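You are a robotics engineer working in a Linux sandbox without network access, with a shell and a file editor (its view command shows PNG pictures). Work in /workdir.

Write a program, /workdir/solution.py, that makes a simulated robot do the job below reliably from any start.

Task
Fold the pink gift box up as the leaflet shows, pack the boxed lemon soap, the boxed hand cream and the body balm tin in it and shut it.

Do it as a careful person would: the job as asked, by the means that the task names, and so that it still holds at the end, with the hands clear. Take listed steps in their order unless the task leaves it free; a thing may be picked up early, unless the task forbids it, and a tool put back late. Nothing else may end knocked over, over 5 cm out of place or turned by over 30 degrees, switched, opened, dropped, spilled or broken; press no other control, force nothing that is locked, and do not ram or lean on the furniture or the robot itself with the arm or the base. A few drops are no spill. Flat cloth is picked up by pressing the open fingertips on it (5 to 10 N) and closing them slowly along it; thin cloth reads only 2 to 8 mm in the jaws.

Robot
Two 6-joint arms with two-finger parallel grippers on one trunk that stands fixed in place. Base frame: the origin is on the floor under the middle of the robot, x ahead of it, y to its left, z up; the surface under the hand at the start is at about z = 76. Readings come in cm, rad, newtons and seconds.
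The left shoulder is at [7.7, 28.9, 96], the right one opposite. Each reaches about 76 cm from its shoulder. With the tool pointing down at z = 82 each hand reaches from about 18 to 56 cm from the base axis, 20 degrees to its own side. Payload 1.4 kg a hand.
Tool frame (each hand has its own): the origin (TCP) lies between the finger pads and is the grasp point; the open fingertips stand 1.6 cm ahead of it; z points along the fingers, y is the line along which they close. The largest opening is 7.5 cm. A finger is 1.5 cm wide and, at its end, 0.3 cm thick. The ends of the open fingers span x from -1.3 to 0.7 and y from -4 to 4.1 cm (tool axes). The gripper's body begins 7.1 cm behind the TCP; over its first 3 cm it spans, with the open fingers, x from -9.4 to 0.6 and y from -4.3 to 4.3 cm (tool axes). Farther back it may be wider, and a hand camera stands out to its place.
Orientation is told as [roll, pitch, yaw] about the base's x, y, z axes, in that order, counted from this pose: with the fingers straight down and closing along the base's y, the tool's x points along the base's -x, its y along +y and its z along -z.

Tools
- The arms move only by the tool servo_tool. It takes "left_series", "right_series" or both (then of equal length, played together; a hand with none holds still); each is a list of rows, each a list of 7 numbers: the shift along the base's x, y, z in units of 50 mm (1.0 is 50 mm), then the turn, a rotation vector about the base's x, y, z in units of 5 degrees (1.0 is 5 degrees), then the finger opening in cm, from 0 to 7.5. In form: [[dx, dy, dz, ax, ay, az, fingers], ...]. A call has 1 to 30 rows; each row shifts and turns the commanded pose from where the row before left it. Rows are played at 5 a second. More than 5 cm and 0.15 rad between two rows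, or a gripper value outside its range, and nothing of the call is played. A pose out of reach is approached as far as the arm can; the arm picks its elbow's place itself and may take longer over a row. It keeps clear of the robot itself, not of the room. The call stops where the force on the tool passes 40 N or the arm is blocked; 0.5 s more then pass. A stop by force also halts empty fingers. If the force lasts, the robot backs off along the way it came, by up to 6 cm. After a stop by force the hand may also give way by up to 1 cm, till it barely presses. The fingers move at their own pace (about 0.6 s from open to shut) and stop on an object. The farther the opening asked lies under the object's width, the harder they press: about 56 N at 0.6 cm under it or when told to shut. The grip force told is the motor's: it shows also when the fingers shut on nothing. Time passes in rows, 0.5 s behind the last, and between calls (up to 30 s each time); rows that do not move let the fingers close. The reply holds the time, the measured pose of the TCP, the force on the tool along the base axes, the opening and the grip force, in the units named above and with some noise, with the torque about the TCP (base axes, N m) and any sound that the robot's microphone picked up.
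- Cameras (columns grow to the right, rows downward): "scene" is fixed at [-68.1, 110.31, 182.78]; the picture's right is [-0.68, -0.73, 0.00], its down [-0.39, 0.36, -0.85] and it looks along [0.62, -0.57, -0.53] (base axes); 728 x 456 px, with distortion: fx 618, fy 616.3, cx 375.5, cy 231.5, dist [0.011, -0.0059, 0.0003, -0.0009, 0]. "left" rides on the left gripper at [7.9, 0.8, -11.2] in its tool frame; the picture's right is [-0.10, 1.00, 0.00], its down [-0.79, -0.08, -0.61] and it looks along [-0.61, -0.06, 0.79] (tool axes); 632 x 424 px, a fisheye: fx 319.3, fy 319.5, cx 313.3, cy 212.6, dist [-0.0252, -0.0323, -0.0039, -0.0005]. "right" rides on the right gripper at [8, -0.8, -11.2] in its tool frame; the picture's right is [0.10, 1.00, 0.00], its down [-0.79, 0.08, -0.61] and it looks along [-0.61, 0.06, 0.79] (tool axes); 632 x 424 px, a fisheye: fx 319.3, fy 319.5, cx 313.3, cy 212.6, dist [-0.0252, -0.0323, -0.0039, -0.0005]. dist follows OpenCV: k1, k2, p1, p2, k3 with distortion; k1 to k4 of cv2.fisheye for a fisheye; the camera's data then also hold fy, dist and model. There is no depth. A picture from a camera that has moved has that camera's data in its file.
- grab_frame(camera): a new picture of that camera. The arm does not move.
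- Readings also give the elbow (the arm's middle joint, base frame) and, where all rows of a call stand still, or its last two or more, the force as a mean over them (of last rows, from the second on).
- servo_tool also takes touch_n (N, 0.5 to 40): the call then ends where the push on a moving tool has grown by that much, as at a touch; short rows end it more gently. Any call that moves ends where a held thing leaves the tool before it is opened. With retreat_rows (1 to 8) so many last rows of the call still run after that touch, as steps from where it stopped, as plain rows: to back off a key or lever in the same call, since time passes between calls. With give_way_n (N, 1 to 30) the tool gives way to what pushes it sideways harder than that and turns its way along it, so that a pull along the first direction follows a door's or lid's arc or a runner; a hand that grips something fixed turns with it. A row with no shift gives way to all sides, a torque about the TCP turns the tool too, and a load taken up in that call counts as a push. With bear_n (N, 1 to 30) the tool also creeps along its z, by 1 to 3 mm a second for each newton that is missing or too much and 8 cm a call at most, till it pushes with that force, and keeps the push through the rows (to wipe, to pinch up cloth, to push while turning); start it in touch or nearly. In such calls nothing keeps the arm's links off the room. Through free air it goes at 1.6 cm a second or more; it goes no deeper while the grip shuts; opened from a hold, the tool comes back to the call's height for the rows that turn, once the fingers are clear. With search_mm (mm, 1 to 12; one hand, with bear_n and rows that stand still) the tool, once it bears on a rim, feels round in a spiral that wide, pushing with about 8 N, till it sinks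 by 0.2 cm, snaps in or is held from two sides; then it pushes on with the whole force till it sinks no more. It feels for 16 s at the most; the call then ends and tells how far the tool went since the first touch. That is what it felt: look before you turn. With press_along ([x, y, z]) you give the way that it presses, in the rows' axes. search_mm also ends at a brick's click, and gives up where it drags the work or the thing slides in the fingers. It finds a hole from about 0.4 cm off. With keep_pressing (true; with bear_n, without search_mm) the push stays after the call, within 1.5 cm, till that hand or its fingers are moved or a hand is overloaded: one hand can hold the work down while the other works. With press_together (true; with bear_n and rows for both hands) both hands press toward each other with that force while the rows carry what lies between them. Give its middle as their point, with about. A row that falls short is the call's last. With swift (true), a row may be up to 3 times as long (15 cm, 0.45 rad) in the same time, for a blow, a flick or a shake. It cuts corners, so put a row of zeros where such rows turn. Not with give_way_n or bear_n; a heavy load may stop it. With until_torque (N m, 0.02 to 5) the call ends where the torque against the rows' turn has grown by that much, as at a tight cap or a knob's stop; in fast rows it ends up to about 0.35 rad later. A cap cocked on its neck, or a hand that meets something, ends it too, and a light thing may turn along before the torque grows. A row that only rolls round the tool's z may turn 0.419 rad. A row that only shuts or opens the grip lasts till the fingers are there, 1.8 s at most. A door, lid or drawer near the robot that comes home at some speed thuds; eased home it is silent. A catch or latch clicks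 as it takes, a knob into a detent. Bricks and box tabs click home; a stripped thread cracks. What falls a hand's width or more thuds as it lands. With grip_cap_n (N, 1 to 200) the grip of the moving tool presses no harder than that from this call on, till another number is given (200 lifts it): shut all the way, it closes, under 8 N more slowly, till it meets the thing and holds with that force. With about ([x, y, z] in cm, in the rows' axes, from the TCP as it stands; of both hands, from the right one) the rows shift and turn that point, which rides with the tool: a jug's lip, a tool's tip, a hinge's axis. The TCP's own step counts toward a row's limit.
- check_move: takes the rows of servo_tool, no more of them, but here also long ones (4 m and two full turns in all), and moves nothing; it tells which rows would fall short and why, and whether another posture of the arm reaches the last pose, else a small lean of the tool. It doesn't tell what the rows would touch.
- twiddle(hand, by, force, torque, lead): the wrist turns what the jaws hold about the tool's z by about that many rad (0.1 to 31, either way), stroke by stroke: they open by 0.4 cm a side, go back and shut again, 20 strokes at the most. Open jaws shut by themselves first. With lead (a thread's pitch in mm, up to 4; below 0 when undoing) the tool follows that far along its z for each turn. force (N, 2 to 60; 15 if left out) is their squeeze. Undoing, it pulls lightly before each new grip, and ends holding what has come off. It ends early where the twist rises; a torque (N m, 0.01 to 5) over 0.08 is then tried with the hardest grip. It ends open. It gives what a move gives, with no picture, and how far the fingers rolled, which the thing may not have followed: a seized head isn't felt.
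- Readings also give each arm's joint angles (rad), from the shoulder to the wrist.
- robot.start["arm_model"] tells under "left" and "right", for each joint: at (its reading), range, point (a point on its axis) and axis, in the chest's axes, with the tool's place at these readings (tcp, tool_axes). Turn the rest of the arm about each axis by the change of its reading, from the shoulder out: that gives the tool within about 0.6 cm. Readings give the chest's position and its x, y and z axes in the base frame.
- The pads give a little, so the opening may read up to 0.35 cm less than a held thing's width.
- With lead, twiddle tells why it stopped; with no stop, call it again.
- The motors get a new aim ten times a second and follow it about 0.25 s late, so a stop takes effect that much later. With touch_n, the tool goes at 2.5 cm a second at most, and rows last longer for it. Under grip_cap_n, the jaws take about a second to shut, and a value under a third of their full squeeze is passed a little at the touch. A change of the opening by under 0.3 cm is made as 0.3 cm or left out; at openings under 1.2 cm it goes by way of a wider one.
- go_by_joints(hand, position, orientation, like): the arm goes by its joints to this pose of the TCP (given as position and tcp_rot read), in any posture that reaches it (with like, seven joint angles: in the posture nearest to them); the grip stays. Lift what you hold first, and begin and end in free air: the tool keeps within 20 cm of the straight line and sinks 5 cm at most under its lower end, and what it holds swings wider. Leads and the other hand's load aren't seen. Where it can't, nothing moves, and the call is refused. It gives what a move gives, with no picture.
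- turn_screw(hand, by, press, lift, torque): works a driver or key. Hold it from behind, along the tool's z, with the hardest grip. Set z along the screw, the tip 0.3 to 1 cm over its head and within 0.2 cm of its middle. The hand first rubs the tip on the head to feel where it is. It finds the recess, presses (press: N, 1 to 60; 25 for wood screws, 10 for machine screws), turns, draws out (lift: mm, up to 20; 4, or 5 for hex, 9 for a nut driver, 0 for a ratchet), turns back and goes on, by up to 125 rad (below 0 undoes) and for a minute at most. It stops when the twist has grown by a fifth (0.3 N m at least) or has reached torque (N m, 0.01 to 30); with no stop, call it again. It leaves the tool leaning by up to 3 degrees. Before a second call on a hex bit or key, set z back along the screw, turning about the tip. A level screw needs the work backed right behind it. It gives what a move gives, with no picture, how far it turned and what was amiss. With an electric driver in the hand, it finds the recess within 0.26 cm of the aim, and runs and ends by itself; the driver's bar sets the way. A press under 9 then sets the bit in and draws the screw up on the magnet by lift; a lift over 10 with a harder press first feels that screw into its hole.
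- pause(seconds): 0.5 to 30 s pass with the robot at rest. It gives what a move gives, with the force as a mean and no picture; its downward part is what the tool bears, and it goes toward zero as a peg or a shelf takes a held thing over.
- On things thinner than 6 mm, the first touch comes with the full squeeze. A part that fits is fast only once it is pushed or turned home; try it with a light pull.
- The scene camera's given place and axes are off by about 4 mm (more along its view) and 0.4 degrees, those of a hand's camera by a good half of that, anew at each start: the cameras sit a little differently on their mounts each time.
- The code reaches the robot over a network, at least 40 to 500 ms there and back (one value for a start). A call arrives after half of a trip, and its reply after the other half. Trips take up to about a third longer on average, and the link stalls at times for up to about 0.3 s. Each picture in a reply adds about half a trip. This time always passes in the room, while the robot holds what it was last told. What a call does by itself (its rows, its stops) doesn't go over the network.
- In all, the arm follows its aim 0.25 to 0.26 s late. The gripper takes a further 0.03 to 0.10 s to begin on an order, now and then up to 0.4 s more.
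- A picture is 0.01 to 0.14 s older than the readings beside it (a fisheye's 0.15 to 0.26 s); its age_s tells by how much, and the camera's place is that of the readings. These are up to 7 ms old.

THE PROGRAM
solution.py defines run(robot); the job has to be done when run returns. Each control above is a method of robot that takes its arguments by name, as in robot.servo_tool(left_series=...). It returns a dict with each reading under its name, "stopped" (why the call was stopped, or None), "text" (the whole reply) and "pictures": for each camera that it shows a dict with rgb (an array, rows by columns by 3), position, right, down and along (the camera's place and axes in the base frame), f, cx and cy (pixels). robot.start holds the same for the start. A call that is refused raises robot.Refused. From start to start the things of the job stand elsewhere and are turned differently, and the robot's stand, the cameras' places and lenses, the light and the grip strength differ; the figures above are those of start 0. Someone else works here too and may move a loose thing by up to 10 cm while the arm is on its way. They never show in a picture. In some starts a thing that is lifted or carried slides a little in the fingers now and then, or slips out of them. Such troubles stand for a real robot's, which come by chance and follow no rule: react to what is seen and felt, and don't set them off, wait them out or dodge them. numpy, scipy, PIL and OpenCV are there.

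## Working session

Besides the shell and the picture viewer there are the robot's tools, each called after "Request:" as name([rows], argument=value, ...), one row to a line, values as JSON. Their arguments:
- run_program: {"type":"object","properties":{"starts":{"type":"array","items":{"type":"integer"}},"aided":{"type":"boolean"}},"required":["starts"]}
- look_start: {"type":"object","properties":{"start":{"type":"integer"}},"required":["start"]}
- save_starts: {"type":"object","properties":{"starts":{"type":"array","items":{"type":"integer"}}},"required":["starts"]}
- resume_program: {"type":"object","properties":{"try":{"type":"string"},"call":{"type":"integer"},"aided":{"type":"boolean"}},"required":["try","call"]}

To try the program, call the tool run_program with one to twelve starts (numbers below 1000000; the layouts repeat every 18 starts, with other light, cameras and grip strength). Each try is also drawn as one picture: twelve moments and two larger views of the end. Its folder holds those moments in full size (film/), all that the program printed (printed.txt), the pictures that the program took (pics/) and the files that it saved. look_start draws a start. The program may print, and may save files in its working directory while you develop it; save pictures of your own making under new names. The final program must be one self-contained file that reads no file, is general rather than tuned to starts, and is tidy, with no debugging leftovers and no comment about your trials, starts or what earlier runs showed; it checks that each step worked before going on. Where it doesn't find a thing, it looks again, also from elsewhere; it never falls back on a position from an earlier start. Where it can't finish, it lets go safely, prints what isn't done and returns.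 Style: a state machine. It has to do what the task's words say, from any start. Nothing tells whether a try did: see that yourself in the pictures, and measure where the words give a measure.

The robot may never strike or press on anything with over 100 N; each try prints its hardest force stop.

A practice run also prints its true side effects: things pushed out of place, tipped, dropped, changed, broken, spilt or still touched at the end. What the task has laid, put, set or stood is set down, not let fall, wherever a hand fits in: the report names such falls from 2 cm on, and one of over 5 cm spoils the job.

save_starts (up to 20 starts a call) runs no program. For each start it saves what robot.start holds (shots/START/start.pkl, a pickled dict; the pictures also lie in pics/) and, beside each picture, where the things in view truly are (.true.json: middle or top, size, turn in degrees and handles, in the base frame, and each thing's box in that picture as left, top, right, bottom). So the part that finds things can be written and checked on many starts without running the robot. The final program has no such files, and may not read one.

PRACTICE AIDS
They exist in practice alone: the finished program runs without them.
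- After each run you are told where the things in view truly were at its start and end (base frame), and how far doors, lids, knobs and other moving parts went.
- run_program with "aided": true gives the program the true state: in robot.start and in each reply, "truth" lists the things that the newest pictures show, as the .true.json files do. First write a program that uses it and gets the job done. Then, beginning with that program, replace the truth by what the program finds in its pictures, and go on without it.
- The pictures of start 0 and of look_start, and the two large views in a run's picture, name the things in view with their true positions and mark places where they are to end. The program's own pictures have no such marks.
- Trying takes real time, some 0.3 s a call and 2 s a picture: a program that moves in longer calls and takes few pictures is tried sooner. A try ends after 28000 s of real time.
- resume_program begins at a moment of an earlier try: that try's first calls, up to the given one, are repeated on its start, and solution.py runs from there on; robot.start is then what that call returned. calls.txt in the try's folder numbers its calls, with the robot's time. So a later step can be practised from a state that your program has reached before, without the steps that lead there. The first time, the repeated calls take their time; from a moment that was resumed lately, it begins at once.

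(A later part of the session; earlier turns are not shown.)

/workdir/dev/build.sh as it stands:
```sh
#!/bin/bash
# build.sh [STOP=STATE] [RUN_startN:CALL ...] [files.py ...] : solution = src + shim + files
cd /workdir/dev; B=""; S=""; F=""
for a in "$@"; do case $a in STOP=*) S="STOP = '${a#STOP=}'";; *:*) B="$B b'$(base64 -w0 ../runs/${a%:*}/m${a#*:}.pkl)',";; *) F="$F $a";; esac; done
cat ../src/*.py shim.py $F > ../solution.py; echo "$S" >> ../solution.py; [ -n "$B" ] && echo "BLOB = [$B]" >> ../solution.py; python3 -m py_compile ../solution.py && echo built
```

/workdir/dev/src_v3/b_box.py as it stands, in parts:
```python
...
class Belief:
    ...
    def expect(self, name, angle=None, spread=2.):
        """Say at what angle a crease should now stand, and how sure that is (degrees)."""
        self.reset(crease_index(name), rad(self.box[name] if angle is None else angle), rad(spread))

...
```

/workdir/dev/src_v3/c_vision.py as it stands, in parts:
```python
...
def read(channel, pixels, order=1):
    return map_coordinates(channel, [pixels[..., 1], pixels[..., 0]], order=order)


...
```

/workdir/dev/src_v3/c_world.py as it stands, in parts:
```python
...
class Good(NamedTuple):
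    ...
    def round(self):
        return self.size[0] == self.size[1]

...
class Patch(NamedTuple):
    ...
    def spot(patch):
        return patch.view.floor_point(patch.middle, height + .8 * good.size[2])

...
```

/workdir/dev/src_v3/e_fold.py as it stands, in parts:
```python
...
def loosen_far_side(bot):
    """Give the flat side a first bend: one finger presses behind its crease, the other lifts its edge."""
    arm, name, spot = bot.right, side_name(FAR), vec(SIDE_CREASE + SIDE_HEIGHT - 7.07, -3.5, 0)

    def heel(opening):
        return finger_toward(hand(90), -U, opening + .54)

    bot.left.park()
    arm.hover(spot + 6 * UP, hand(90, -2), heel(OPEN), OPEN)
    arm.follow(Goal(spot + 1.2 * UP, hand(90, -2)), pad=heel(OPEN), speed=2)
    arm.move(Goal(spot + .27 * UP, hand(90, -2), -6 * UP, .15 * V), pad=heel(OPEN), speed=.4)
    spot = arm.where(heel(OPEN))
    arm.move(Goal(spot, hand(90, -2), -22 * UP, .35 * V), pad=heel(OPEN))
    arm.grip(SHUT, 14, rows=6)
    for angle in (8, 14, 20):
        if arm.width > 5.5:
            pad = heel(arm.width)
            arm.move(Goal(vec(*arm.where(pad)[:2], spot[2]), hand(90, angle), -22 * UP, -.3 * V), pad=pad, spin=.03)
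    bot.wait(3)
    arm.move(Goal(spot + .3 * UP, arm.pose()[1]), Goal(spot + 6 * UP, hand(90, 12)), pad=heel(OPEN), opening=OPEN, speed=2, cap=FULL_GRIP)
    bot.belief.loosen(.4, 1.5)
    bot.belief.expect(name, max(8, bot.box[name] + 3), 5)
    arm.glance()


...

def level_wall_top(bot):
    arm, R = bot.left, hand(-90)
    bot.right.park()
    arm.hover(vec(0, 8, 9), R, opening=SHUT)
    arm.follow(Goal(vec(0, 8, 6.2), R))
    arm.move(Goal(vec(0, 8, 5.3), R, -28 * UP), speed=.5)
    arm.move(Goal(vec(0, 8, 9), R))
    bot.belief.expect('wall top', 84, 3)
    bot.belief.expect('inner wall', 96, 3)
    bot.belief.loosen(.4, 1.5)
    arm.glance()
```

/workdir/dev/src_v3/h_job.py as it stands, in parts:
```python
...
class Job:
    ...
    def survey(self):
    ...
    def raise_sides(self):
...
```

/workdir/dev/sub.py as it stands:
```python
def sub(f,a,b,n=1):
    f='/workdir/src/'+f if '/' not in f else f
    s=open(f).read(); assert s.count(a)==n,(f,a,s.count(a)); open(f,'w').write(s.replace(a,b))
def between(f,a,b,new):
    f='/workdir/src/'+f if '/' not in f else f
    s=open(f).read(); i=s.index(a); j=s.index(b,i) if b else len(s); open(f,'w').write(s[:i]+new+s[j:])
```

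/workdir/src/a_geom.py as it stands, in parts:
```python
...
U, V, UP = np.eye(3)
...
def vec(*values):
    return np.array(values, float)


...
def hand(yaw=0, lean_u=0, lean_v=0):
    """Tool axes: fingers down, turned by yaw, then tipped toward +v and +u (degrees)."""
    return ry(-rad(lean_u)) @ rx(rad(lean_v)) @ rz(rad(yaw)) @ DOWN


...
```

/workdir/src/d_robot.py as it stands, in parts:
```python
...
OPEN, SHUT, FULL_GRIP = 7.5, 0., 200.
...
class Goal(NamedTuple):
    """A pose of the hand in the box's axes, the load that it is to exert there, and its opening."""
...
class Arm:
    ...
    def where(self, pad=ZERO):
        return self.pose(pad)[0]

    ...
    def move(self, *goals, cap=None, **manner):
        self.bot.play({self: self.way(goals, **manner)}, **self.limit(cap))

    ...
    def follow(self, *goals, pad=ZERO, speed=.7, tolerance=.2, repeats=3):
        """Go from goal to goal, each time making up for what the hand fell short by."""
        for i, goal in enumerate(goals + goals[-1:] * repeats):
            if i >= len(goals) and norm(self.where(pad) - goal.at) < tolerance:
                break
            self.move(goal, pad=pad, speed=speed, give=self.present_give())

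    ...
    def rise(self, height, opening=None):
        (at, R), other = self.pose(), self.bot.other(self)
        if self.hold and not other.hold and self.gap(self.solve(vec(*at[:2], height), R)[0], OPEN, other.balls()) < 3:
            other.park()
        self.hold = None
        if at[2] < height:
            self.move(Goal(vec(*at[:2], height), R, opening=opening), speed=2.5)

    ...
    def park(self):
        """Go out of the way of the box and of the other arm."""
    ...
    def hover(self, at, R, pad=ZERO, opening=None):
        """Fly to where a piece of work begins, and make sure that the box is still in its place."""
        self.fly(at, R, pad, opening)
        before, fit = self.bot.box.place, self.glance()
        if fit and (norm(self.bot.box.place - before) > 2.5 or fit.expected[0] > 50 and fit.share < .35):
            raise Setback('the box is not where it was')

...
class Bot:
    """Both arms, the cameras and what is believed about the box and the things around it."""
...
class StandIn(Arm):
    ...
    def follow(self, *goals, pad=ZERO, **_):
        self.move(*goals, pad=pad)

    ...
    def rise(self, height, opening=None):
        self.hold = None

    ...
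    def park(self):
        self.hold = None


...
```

Request:
resume_program(try="083_start70", call=24, aided=true)

```text
start 70: the program ran to its end; ended at 84 s after 13 calls; force stops 0; side effects: none; picture: runs/084_start70/film.png
truly, at the start (base frame, cm): pink gift box middle [29.8, -14.9, 76.1], turned -159.0 degrees; boxed lemon soap middle [56.6, 7.1, 78.3], turned -85.0 degrees; pink gift box inside top [29.9, -15.1, 76.3], turned -159.0 degrees; boxed hand cream middle [57.4, -6.8, 78.3], turned -85.0 degrees; body balm tin middle [58.1, -19.3, 78.2], turned -87.0 degrees; gift box leaflet middle [45.3, 37.7, 89.3], turned -85.0 degrees; pink gift box back wall middle [33.8, -25.5, 76.1], turned to -0.0 degrees (shut 90.0, open 0.0); pink gift box lid middle [37.5, -35.5, 76.1], turned to 0.0 degrees (shut 90.0, open 0.0); pink gift box right back ear middle [22.8, -29.5, 76.1], turned to 0.0 degrees (shut 90.0, open 0.0); pink gift box left back ear middle [44.7, -21.3, 76.1], turned to 0.0 degrees (shut 90.0, open 0.0); pink gift box right lid wing middle [27.6, -39.5, 76.1], turned to 0.0 degrees (shut 90.0, open 0.0); pink gift box left lid wing middle [47.6, -32.0, 76.1], turned to 0.0 degrees (shut 90.0, open 0.0); pink gift box right side middle [18.8, -19.0, 76.1], turned to 0.0 degrees (shut 90.0, open 0.0); pink gift box left side middle [40.8, -10.8, 76.1], turned to 0.0 degrees (shut 90.0, open 0.0); pink gift box lid flap middle [41.1, -45.1, 76.1], turned to 0.0 degrees (shut 90.0, open 0.0); pink gift box front wall middle [25.9, -4.4, 76.1], turned to -0.0 degrees (shut 90.0, open 0.0)
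truly, at the end (base frame, cm): pink gift box middle [31.8, -7.2, 76.1], turned -161.0 degrees; boxed lemon soap middle [56.6, 7.1, 78.3], turned -85.0 degrees; pink gift box inside top [31.9, -7.4, 76.3], turned -161.0 degrees; boxed hand cream middle [57.4, -6.8, 78.3], turned -85.0 degrees; body balm tin middle [58.1, -19.3, 78.2], turned -87.0 degrees; pink gift box left side middle [42.8, -3.3, 76.5], turned to 8.7 degrees (shut 90.0, open 0.0); pink gift box left back ear middle [46.5, -13.9, 76.5], turned to 0.2 degrees (shut 90.0, open 0.0); pink gift box back wall middle [35.5, -17.8, 76.1], turned to 0.0 degrees (shut 90.0, open 0.0); pink gift box left front ear middle [39.1, 7.3, 76.5], turned to 0.2 degrees (shut 90.0, open 0.0); gift board middle [57.3, -5.3, 76.5], turned -87.0 degrees; pink gift box front wall middle [28.1, 3.4, 76.2], turned to 0.2 degrees (shut 90.0, open 0.0); pink gift box wall top middle [27.2, 6.1, 76.2], turned to 0.0 degrees (shut 90.0, open 0.0); pink gift box left lid wing middle [49.2, -24.7, 76.2], turned to 0.1 degrees (shut 90.0, open 0.0); pink gift box right side middle [20.7, -11.1, 76.2], turned to 0.3 degrees (shut 90.0, open 0.0); pink gift box lid middle [39.0, -27.9, 76.1], turned to -0.0 degrees (shut 90.0, open 0.0); pink gift box inner wall middle [26.2, 8.8, 76.2], turned to 0.0 degrees (shut 90.0, open 0.0)
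truly, parts that move: pink gift box back wall turns from 90 (shut) to 0 (open) degrees: -0 at the start, -0 to 0.1 on the way, 0 at the end; pink gift box lid turns from 90 (shut) to 0 (open) degrees: 0 at the start, -0.1 to 0 on the way, -0 at the end; pink gift box right back ear turns from 90 (shut) to 0 (open) degrees: 0 at the start, 0 to 0.2 on the way, 0.2 at the end; pink gift box left back ear turns from 90 (shut) to 0 (open) degrees: 0 at the start, 0 to 0.3 on the way, 0.2 at the end; pink gift box right lid wing turns from 90 (shut) to 0 (open) degrees: 0 at the start, 0 to 0 on the way, 0 at the end; pink gift box left lid wing turns from 90 (shut) to 0 (open) degrees: 0 at the start, 0 to 0.1 on the way, 0.1 at the end; pink gift box right side turns from 90 (shut) to 0 (open) degrees: 0 at the start, 0 to 0.3 on the way, 0.3 at the end; pink gift box left side turns from 90 (shut) to 0 (open) degrees: 0 at the start, 0 to 22.6 on the way, 8.7 at the end
```

Request:
resume_program(try="083_start65", call=154, aided=true)

```text
start 65: the program ran to its end; ended at 342 s after 18 calls; force stops 0; side effects: gb box back is still touched; picture: runs/085_start65/film.png
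truly, at the start (base frame, cm): pink gift box middle [30.2, -13.5, 76.1], turned -169.0 degrees; boxed lemon soap middle [53.9, 2.3, 78.3], turned -89.0 degrees; pink gift box inside top [30.2, -13.7, 76.3], turned -169.0 degrees; boxed hand cream middle [53.7, -11.7, 78.3], turned -89.0 degrees; body balm tin middle [53.5, -24.2, 78.2], turned -91.0 degrees; pink gift box wall top middle [27.6, 0.3, 76.1], turned to -0.0 degrees (shut 90.0, open 0.0); pink gift box inner wall middle [27.0, 3.1, 76.1], turned to -0.0 degrees (shut 90.0, open 0.0); pink gift box front wall middle [28.1, -2.5, 76.1], turned to -0.0 degrees (shut 90.0, open 0.0); pink gift box right front ear middle [16.6, -4.7, 76.1], turned to -0.0 degrees (shut 90.0, open 0.0); pink gift box left front ear middle [39.6, -0.3, 76.1], turned to -0.0 degrees (shut 90.0, open 0.0); pink gift box back wall middle [32.3, -24.6, 76.1], turned to -0.0 degrees (shut 90.0, open 0.0); pink gift box right back ear middle [20.8, -26.7, 76.1], turned to 0.0 degrees (shut 90.0, open 0.0); pink gift box lid middle [34.3, -35.1, 76.1], turned to 0.0 degrees (shut 90.0, open 0.0); pink gift box right lid wing middle [23.9, -37.4, 76.1], turned to 0.0 degrees (shut 90.0, open 0.0); pink gift box right side middle [18.7, -15.7, 76.1], turned to 0.0 degrees (shut 90.0, open 0.0); pink gift box left side middle [41.7, -11.3, 76.1], turned to 0.0 degrees (shut 90.0, open 0.0)
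truly, at the end (base frame, cm): pink gift box middle [37.0, -6.5, 76.1], turned 175.0 degrees; boxed lemon soap middle [53.9, 2.3, 78.3], turned -89.0 degrees; pink gift box inside top [37.0, -6.7, 76.3], turned 175.0 degrees; boxed hand cream middle [53.7, -11.7, 78.3], turned -89.0 degrees; body balm tin middle [53.5, -24.2, 78.2], turned -91.0 degrees; pink gift box back wall middle [35.9, -17.7, 76.1], turned to 0.0 degrees (shut 90.0, open 0.0); pink gift box right back ear middle [26.4, -16.8, 78.7], turned to -1.0 degrees (shut 90.0, open 0.0); pink gift box right front ear middle [31.2, 2.5, 79.1], turned to 86.9 degrees (shut 90.0, open 0.0); pink gift box lid middle [34.9, -28.4, 76.2], turned to 0.1 degrees (shut 90.0, open 0.0); pink gift box left back ear middle [45.8, -18.5, 78.6], turned to -10.2 degrees (shut 90.0, open 0.0); pink gift box front wall middle [38.0, 4.7, 76.2], turned to 0.1 degrees (shut 90.0, open 0.0); pink gift box right side middle [27.5, -5.6, 78.7], turned to 81.5 degrees (shut 90.0, open 0.0); pink gift box wall top middle [38.3, 7.5, 76.2], turned to -0.0 degrees (shut 90.0, open 0.0); pink gift box right lid wing middle [24.3, -27.7, 76.2], turned to 1.3 degrees (shut 90.0, open 0.0); pink gift box left lid wing middle [45.6, -29.7, 76.2], turned to 0.1 degrees (shut 90.0, open 0.0); pink gift box left side middle [46.3, -7.4, 78.7], turned to 84.8 degrees (shut 90.0, open 0.0)
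truly, parts that move: pink gift box wall top turns from 90 (shut) to 0 (open) degrees: -0 at the start, -0 to -0 on the way, -0 at the end; pink gift box inner wall turns from 90 (shut) to 0 (open) degrees: -0 at the start, -0 to -0 on the way, -0 at the end; pink gift box front wall turns from 90 (shut) to 0 (open) degrees: -0 at the start, -0 to 2.9 on the way, 0.1 at the end; pink gift box right front ear turns from 90 (shut) to 0 (open) degrees: -0 at the start, -8.8 to 149.7 on the way, 86.9 at the end; pink gift box left front ear turns from 90 (shut) to 0 (open) degrees: -0 at the start, -24.8 to -0 on the way, -10.2 at the end; pink gift box back wall turns from 90 (shut) to 0 (open) degrees: -0 at the start, -0.1 to 15.2 on the way, 0 at the end; pink gift box right back ear turns from 90 (shut) to 0 (open) degrees: 0 at the start, -8.8 to 0.3 on the way, -1 at the end; pink gift box lid turns from 90 (shut) to 0 (open) degrees: 0 at the start, -1.1 to 0.1 on the way, 0.1 at the end
```

Request:
resume_program(try="083_start70", call=364, aided=true)

```text
start 70: the program ran to its end; ended at 709 s after 30 calls; force stops 1, the hardest at 40 N; side effects: none; picture: runs/086_start70/film.png
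truly, at the start (base frame, cm): pink gift box middle [29.8, -14.9, 76.1], turned -159.0 degrees; boxed lemon soap middle [56.6, 7.1, 78.3], turned -85.0 degrees; pink gift box inside top [29.9, -15.1, 76.3], turned -159.0 degrees; boxed hand cream middle [57.4, -6.8, 78.3], turned -85.0 degrees; body balm tin middle [58.1, -19.3, 78.2], turned -87.0 degrees; gift box leaflet middle [45.3, 37.7, 89.3], turned -85.0 degrees; pink gift box back wall middle [33.8, -25.5, 76.1], turned to -0.0 degrees (shut 90.0, open 0.0); pink gift box lid middle [37.5, -35.5, 76.1], turned to 0.0 degrees (shut 90.0, open 0.0); pink gift box right back ear middle [22.8, -29.5, 76.1], turned to 0.0 degrees (shut 90.0, open 0.0); pink gift box left back ear middle [44.7, -21.3, 76.1], turned to 0.0 degrees (shut 90.0, open 0.0); pink gift box right lid wing middle [27.6, -39.5, 76.1], turned to 0.0 degrees (shut 90.0, open 0.0); pink gift box left lid wing middle [47.6, -32.0, 76.1], turned to 0.0 degrees (shut 90.0, open 0.0); pink gift box right side middle [18.8, -19.0, 76.1], turned to 0.0 degrees (shut 90.0, open 0.0); pink gift box left side middle [40.8, -10.8, 76.1], turned to 0.0 degrees (shut 90.0, open 0.0); pink gift box lid flap middle [41.1, -45.1, 76.1], turned to 0.0 degrees (shut 90.0, open 0.0); pink gift box front wall middle [25.9, -4.4, 76.1], turned to -0.0 degrees (shut 90.0, open 0.0)
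truly, at the end (base frame, cm): pink gift box middle [30.1, -12.1, 76.2], turned 176.0 degrees; boxed lemon soap middle [56.6, 7.1, 78.3], turned -85.0 degrees; pink gift box inside top [30.1, -12.2, 76.3], turned 176.0 degrees; boxed hand cream middle [57.4, -6.8, 78.3], turned -85.0 degrees; body balm tin middle [58.1, -19.3, 78.2], turned -87.0 degrees; pink gift box wall top middle [30.7, -3.7, 81.3], turned to 88.7 degrees (shut 90.0, open 0.0); pink gift box inner wall middle [30.7, -4.1, 78.8], turned to 90.5 degrees (shut 90.0, open 0.0); pink gift box front wall middle [30.8, -3.4, 78.7], turned to 89.4 degrees (shut 90.0, open 0.0); pink gift box right front ear middle [24.5, -3.3, 78.7], turned to 89.6 degrees (shut 90.0, open 0.0); pink gift box left front ear middle [37.0, -4.2, 78.7], turned to 89.6 degrees (shut 90.0, open 0.0); pink gift box right side middle [21.0, -11.4, 78.7], turned to 89.2 degrees (shut 90.0, open 0.0); pink gift box left side middle [39.3, -12.8, 78.7], turned to 89.2 degrees (shut 90.0, open 0.0); pink gift box right back ear middle [23.2, -20.1, 78.7], turned to 86.4 degrees (shut 90.0, open 0.0); pink gift box left back ear middle [35.8, -21.1, 78.7], turned to 85.0 degrees (shut 90.0, open 0.0); pink gift box back wall middle [29.3, -23.3, 76.2], turned to -0.1 degrees (shut 90.0, open 0.0); pink gift box lid middle [28.5, -33.9, 76.1], turned to 0.1 degrees (shut 90.0, open 0.0)
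truly, parts that move: pink gift box back wall turns from 90 (shut) to 0 (open) degrees: -0 at the start, -0.6 to 14.4 on the way, -0.1 at the end; pink gift box lid turns from 90 (shut) to 0 (open) degrees: 0 at the start, -0.3 to 0.1 on the way, 0.1 at the end; pink gift box right back ear turns from 90 (shut) to 0 (open) degrees: 0 at the start, -17.3 to 150.1 on the way, 86.4 at the end; pink gift box left back ear turns from 90 (shut) to 0 (open) degrees: 0 at the start, -29.8 to 147.3 on the way, 85 at the end; pink gift box right lid wing turns from 90 (shut) to 0 (open) degrees: 0 at the start, 0 to 1.3 on the way, 1 at the end; pink gift box left lid wing turns from 90 (shut) to 0 (open) degrees: 0 at the start, 0 to 0.1 on the way, 0.1 at the end; pink gift box right side turns from 90 (shut) to 0 (open) degrees: 0 at the start, 0 to 142.5 on the way, 89.2 at the end; pink gift box left side turns from 90 (shut) to 0 (open) degrees: 0 at the start, 0 to 147.3 on the way, 89.2 at the end
```

```bash
cd /workdir/runs; for d in 084* 085* 086*; do echo == $d; grep -v "^  look\|^  File\|^    " $d/log.txt | cut -c1-190; done
```

```text
== 084_start70
> loosen_far_side @24 t55
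  25 | r [11.3 -3.8  6.1] lead [-0.1  0.3 -0.3] F [-3 -2  0] g7.5 Fs0.3
  27 | r [11.6 -3.3  1.3] lead [-0.5  0.1 -0.5] F [0 1 1] g7.5 Fs0.3
  28 | r [11.2 -3.4  0.9] lead [-0.4 -0.  -0.4] F [-2  0  1] g7.5 Fs0.3
  29 | r [11.1 -3.4 -0. ] lead [-0.6  0.1 -1.6] F [0 0 7] g7.5 Fs0.3
  30 | r [11.2 -3.4  0.1] lead [-2.3  0.8 -6.2] F [ 2  0 22] g7.5 Fs0.3
  31 | r [11.  -3.4  0.1] lead [-2.1  0.8 -6.2] F [ 1  0 22] g7.1 Fs0.3
  32 | r [10.9 -3.3  0.7] lead [-3.   0.3 -5.5] F [ 1  1 23] g7.0 Fs13.9
  33 | r [10.9 -3.3  1.1] lead [-4.8 -0.1 -5.7] F [ 1 -1 23] g6.9 Fs22.6
  34 | r [ 9.3 -3.4  0.6] lead [-4.9 -0.4 -5.2] F [-4  0 22] g2.1 Fs8.7
  36 | r [10.6 -3.3  6.3] lead [ 0.4 -0.   0.7] F [ 0  0 -2] g7.5 Fs8.7
  = Fs9 [31.8 -7.2 19. ]
END SIDES calls 37 sim 84 real 19 Fs9
== 085_start65
> turn_ear -1 1 151 @154 t294
  155 | l [-15.3  25.8  19.8] lead [-0.4 -0.   0.2] F [1 0 0] g0.0 | r [ 3.  -5.1  0.7] lead [-5.3 -4.5 -4.9] F [ 0  0 19] g0.0 Nfe-0.9
  156 | r [ 2.9 -5.4  8.9] lead [0.2 0.3 0.6] F [-1  0 -2] g0.0 Nfe-0.9
  157 | r [  0.2 -10.9   9.8] lead [-0.2 -0.1  0.2] F [1 1 0] g0.0 Nfe-0.8
  159 | r [  0.1 -11.1   3. ] lead [-0.1  0.1 -0.5] F [0 1 1] g0.0 Nfe-0.8
  160 | r [  0.2 -11.2   0.6] lead [-4.1 -3.1 -3.4] F [-1  0 20] g0.0 Nfe-0.8
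  161 | l [-9.9 12.6  9.9] lead [-0.2 -0.2 -0.5] F [1 0 1] g7.5 | r [  0.2 -11.2   0.6] lead [-4.1 -3.1 -3.4] F [ 0  1 18] g0.0 Nfe-0.8
  163 | l [-10.2  12.1   3.4] lead [-0.2  0.1 -0.5] F [0 0 0] g7.5 | r [  0.2 -11.2   0.6] lead [-4.1 -3.1 -3.4] F [ 0  0 18] g0.0 Nfe-0.8
  164 | l [-7.5 11.7  3.7] lead [ 0.3  0.3 -0.4] F [-3  0  0] g0.2 | r [  0.2 -11.1   0.6] lead [-4.2 -3.1 -3.4] F [ 0  1 18] g0.0 Nfe31.9
  165 | l [-7.5 11.7  3.7] lead [ 0.2  0.4 -0.4] F [-1  0  1] g0.2 | r [  0.2 -11.1   0.6] lead [-4.2 -3.1 -3.4] F [-1  1 16] g0.0 Nfe31.9
  166 | l [-7.6  5.   3.5] lead [ 0.2 -0.5 -0.1] F [ 3 -6  2] g0.2 | r [  0.2 -11.1   0.6] lead [-4.2 -3.1 -3.4] F [ 1  0 17] g0.0 Nfe149.6
  168 | l [-5.6  8.6  3.4] lead [ 0.4 -0.1 -0. ] F [ 2 -1  1] g0.2 | r [  0.2 -11.1   0.6] lead [-4.2 -3.1 -3.4] F [ 1  0 19] g0.0 Nfe88.9
  169 | l [-5.5  8.5  3.3] lead [0.3 0.  0.1] F [ 0 -2  0] g3.0 | r [  0.2 -11.1   0.6] lead [-4.2 -3.1 -3.4] F [ 0  0 18] g0.0 Nfe86.9
  170 | l [-5.5  8.6  8.7] lead [ 0.3 -0.1  0.7] F [ 0 -1 -2] g3.0 | r [  0.2 -11.1   0.6] lead [-4.2 -3.1 -3.4] F [ 1  0 17] g0.0 Nfe86.9
  171 | l [-5.1  8.7 11.3] lead [0.3 0.1 0.6] F [ 1 -1 -1] g0.0 | r [  0.2 -11.1   0.6] lead [-4.2 -3.1 -3.4] F [ 0  1 18] g0.0 Nfe86.9
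  ? Nfe 7/9 sd1.0 88/87
  ? Nfe 7/9 sd1.0 88/87
  = Fs85 Ffe-10? Fbe-10 Ns82 Nfe87 Nbe-1 Nw1 [37.  -6.5 -5. ]
END EARS calls 172 sim 342 real 58 Fs85 Ffe-10? Fbe-10 Ns82 Nfe87 Nbe-1 Nw1
== 086_start70
  365 | r [-1.3 -3.3  8.4] lead [0.7 0.3 1.1] F [ 0  0 -2] g0.0 wt79.1 iw99.9 fw89.5
  366 | r [  3.5 -25.5  20.2] lead [ 0.4 -0.3  0.8] F [-2  1 -1] g0.0 wt79.1 iw99.9 fw89.5
  367 | l [-0.1  8.1  9.4] lead [ 0.1 -0.1 -0.4] F [-2  2 -1] g0.0 wt79.1 iw99.9 fw89.5
VARIANT 8 28 0
  369 | l [0.2 7.9 6.6] lead [-0.2  0.  -0.9] F [-1  1  1] g0.0 wt79.1 iw99.9 fw89.5
  370 | l [0.  8.  6.1] lead [-0.2  0.  -0.7] F [0 0 1] g0.0 wt79.1 iw99.9 fw89.5
  371 | l [-0.2  8.2  5.7] lead [-2.8  1.2 -8.5] F [ 0 -1 28] g0.0 wt82.8 iw97.6 fw90.5
  372 | l [-0.3  8.6  7. ] lead [ 0.3 -0.6  1. ] F [-1  0 -1] g0.0 wt82.9 iw96.2 fw89.5
VARIANT 8 28 4
  373 | l [0.3 7.6 7. ] lead [ 0.  -0.2  0.2] F [ 4 -3 -1] g0.0 wt82.9 iw96.2 fw89.5
  374 | l [-0.   8.   6.5] lead [ 0.1 -0.2 -0.1] F [-1  0  0] g0.0 wt82.9 iw96.2 fw89.5
  375 | l [0.1 7.8 6.5] lead [-0.  -0.  -0.3] F [-1  0 -1] g0.0 wt82.9 iw96.2 fw89.5
  376 | l [0.1 7.9 6.4] lead [-0.1  0.1 -0.6] F [0 0 1] g0.0 wt82.9 iw96.2 fw89.5
  377 | l [-0.2  8.1  5.6] lead [-2.8  1.3 -8.4] F [ 2 -1 29] g0.0 wt87.8 iw92.7 fw90.5
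  379 | l [-0.4  8.4  7. ] lead [ 0.4 -0.4  1. ] F [-1  2 -1] g0.0 wt87.1 iw92.1 fw89.4
VARIANT 7.7 24 0
  380 | l [0.3 7.4 7.1] lead [ 0.1 -0.2  0.2] F [ 1 -2  0] g0.0 wt87.1 iw92.1 fw89.4
  381 | l [0.1 7.7 6.7] lead [-0.1 -0.1 -0.3] F [ 1 -2  0] g0.0 wt87.1 iw92.1 fw89.4
  382 | l [-0.1  7.7  6.5] lead [ 0.  -0.2 -0.6] F [-2  2  0] g0.0 wt87.1 iw92.1 fw89.4
  383 | l [-0.1  7.8  6.1] lead [ 0.1 -0.2 -0.5] F [-1  1  0] g0.0 wt87.1 iw92.1 fw89.4
  384 | l [-0.1  7.9  5.6] lead [-2.4  1.  -7.4] F [ 1 -3 26] g0.0 wt89.4 iw91.1 fw90.0
  385 | l [-0.4  8.3  7.1] lead [ 0.4 -0.6  0.9] F [-1  2  0] g0.0 wt88.0 iw91.2 fw89.4
VARIANT 8.3 24 0
  386 | l [0.1 7.8 6.8] lead [ 0.3 -0.1  0.4] F [ 1 -2  0] g0.0 wt88.0 iw91.2 fw89.4
  387 | l [0.  8.3 6.1] lead [ 0.3 -0.2  0.5] F [ 0  0 -1] g0.0 wt88.0 iw91.2 fw89.4
  388 | l [-0.2  8.2  5.7] lead [-2.4  1.2 -7.3] F [-2  2 25] g0.0 wt88.0 iw91.2 fw90.1
  389 | l [-0.4  8.7  6.9] lead [ 0.4 -0.4  1.1] F [ 0  0 -2] g0.0 wt88.0 iw91.2 fw89.4
VARIANT 7.4 24 0
  390 | l [0.3 7.2 7.4] lead [ 0.1 -0.3 -0.1] F [ 2 -1  0] g0.0 wt88.0 iw91.2 fw89.4
  391 | l [0.2 7.3 6.7] lead [-0.1 -0.2 -0.6] F [-2  3  1] g0.0 wt88.0 iw91.2 fw89.4
  392 | l [0.1 7.5 6.2] lead [-0.2 -0.2 -0.5] F [-2  2  0] g0.0 wt88.0 iw91.2 fw89.4
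  393 | l [-0.   7.5  5.6] lead [-2.5  1.  -7.5] F [ 0 -1 25] g0.0 wt90.0 iw90.5 fw89.7
  394 | l [-0.4  7.9  6.8] lead [ 0.4 -0.5  1.2] F [ 0  0 -1] g0.0 wt88.7 iw90.5 fw89.4
END FRONT_WALL calls 394 sim 709 real 29 fw89 wt89 iw90 Fs89 Ffe90 Fbe85 Ns89 Nfe90 Nbe86 Nw1?
```

```bash
cd /workdir/dev; export OMP_NUM_THREADS=1; cat > /tmp/p.py <<'E'
exec(open('/workdir/dev/sub.py').read())
between('e_fold.py','def level_wall_top(bot):',"    bot.belief.expect('wall top', 84, 3)",'''def level_wall_top(bot):
    """Press on the wall top, first on its middle and then nearer its inner crease, so that the inner wall stands on the base."""
    arm, R = bot.left, hand(-90)
    bot.right.park()
    arm.hover(vec(0, 8, 9), R, opening=SHUT)
    for v in (7.9, 7.6):
        arm.follow(Goal(vec(0, v, 6.2), R))
        arm.move(Goal(vec(0, v, 5.3), R, -24 * UP), speed=.5)
        bot.wait(2)
        arm.move(Goal(vec(0, v, 8), R))
    arm.rise(9)
''')
sub('e_fold.py',"""'wall top', 84, 3)
    bot.belief.expect('inner wall', 96, 3)""","""'wall top', 86, 3)
    bot.belief.expect('inner wall', 94, 3)""")
sub('e_fold.py','''    for angle in (8, 14, 20):
        if arm.width > 5.5:
            pad = heel(arm.width)
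            arm.move(Goal(vec(*arm.where(pad)[:2], spot[2]), hand(90, angle), -22 * UP, -.3 * V), pad=pad, spin=.03)
    bot.wait(3)
''','''    for angle in (8, 14, 18):
        if arm.width > 5.5:
            pad = heel(arm.width)
            arm.move(Goal(vec(*arm.where(pad)[:2], spot[2]), hand(90, angle), -22 * UP, -.3 * V), pad=pad, spin=.03)
            bot.wait(angle / 6)
''')
E
python3 /tmp/p.py; cat mock2.py; cat > e44.py <<'E'
WATCH = ['far side']
def main(job):
    job.state = job.survey()
    _w = Bot.wait
    def wait(self, s):
        _w(self, s); print('   wait', round(s, 1), self.right.width, self.right.force.round(), self.robot.T['far side']['now'])
    Bot.wait = wait
    while job.tries['loosening the', 'far side'] < 1: job.raise_sides()
E
./build.sh e44.py
```

```text
"""kinematic dry run with rendered-free looks: perfect arm, the belief is taken as true"""
import sys,runpy,pickle,os,numpy as np,json,glob
from scipy.spatial.transform import Rotation as Rot
os.makedirs('/tmp/mock',exist_ok=True); os.chdir('/tmp/mock'); G=runpy.run_path('/workdir/solution.py')['run'].__globals__
globals().update({k:v for k,v in G.items() if not k.startswith('__')})
class M:
    class Refused(Exception): pass
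    def __init__(s,n):
        s.start=st=pickle.load(open(f'/workdir/shots/{n}/start.pkl','rb')); s.n=0; s.rows=0
        s.c={h:(np.array(st[h+'_position']),Rot.from_euler('xyz',st[h+'_tcp_rot']).as_matrix()@DOWN) for h in HANDS}; s.g={h:7.5 for h in HANDS}
        if G['BLOB']:
            j=undump(base64.b64decode(G['BLOB'][0]),None)
            for a in j.bot.arms: p,R,*_=forward(a.name,a.order); s.c[a.name]=p-R@TIP,R; s.g[a.name]=a.opening
        s.c0={h:(np.array(st[h+'_position']),Rot.from_euler('xyz',st[h+'_tcp_rot']).as_matrix()@DOWN) for h in HANDS}
    def rep(s):
        r={'stopped':None,'text':'','time':s.rows*.2+s.n*.7,'pictures':{}}
        for h,(p,R) in s.c.items():
            r[h+'_position']=list(p); r[h+'_tcp_rot']=list(Rot.from_matrix(R@DOWN).as_euler('xyz')); r[h+'_contact_force']=np.zeros(3); r[h+'_grip_width']=max(s.g[h],getattr(s,'w',.2))
        return r
    def servo_tool(s,**k):
        s.n+=1; s.rows+=max(len(k.get(h+'_series',[])) for h in HANDS)
        for h in HANDS:
            assert len(k.get(h+'_series',[]))<=30
            for row in k.get(h+'_series',[]):
                row=np.array(row); assert norm(row[:3])<=1 and norm(row[3:6])*5<=8.59 and 0<=row[6]<=7.5,row
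                p,R=s.c[h]; s.c[h]=(p+5*row[:3],turn(rad(5*row[3:6]))@R); s.g[h]=row[6]
        return s.rep()
    def check_move(s,**k): return {'text':'ok'}
    def pause(s,seconds): s.rows+=seconds*5; return s.rep()
    def grab_frame(s,camera):
        pic=dict(s.start['pictures'][camera]); pic['mock']=True
        if camera!=SCENE:
            (p0,R0),(p,R)=s.c0[camera],s.c[camera]; T=R@R0.T; pic['position']=p+T@(pic['position']-p0)
            for k in ('right','down','along'): pic[k]=T@pic[k]
        return {'pictures':{camera:pic}}
real=G['_look']
def fake(self,view,*g,**kw):
    if not view.picture.get('mock'): return real(self,view,*g,**kw)
    f=Fit.__new__(Fit); b=self.belief; e=Edges(view,b.box); f.found=f.expected=e.carried.sum(0); f.sound=len(e.point)>=20; f.surprise=0; f.share=1
    if f.sound: J=e.slopes(view,b.state); b.cov=np.linalg.inv(np.linalg.inv(b.cov)+J.T@J/EDGE_NOISE**2)
    return f
G['MOCK']=True; G['_look']=fake; G['fit_seat']=lambda p,s:(np.zeros(6),np.eye(6)*1e-6)
if os.path.exists('/workdir/dev/mock_extra.py'): exec(open('/workdir/dev/mock_extra.py').read())
for n in map(int,sys.argv[1:]):
    so=sys.stdout; sys.stdout=open(f'/tmp/mock/out{n}','w'); e='ok'
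    try: G['run'](M(n))
    except Exception as x:
        import traceback; tb=traceback.extract_tb(x.__traceback__); e=repr(x)+' '+' > '.join(f'{t.name}:{t.lineno}' for t in tb[2:])
    sys.stdout.close(); sys.stdout=so; print(n,e,os.popen(f"grep -E '!!|END|Stopped|Setback|While' /tmp/mock/out{n} | cut -c1-150 | head -8").read().strip())
built
```

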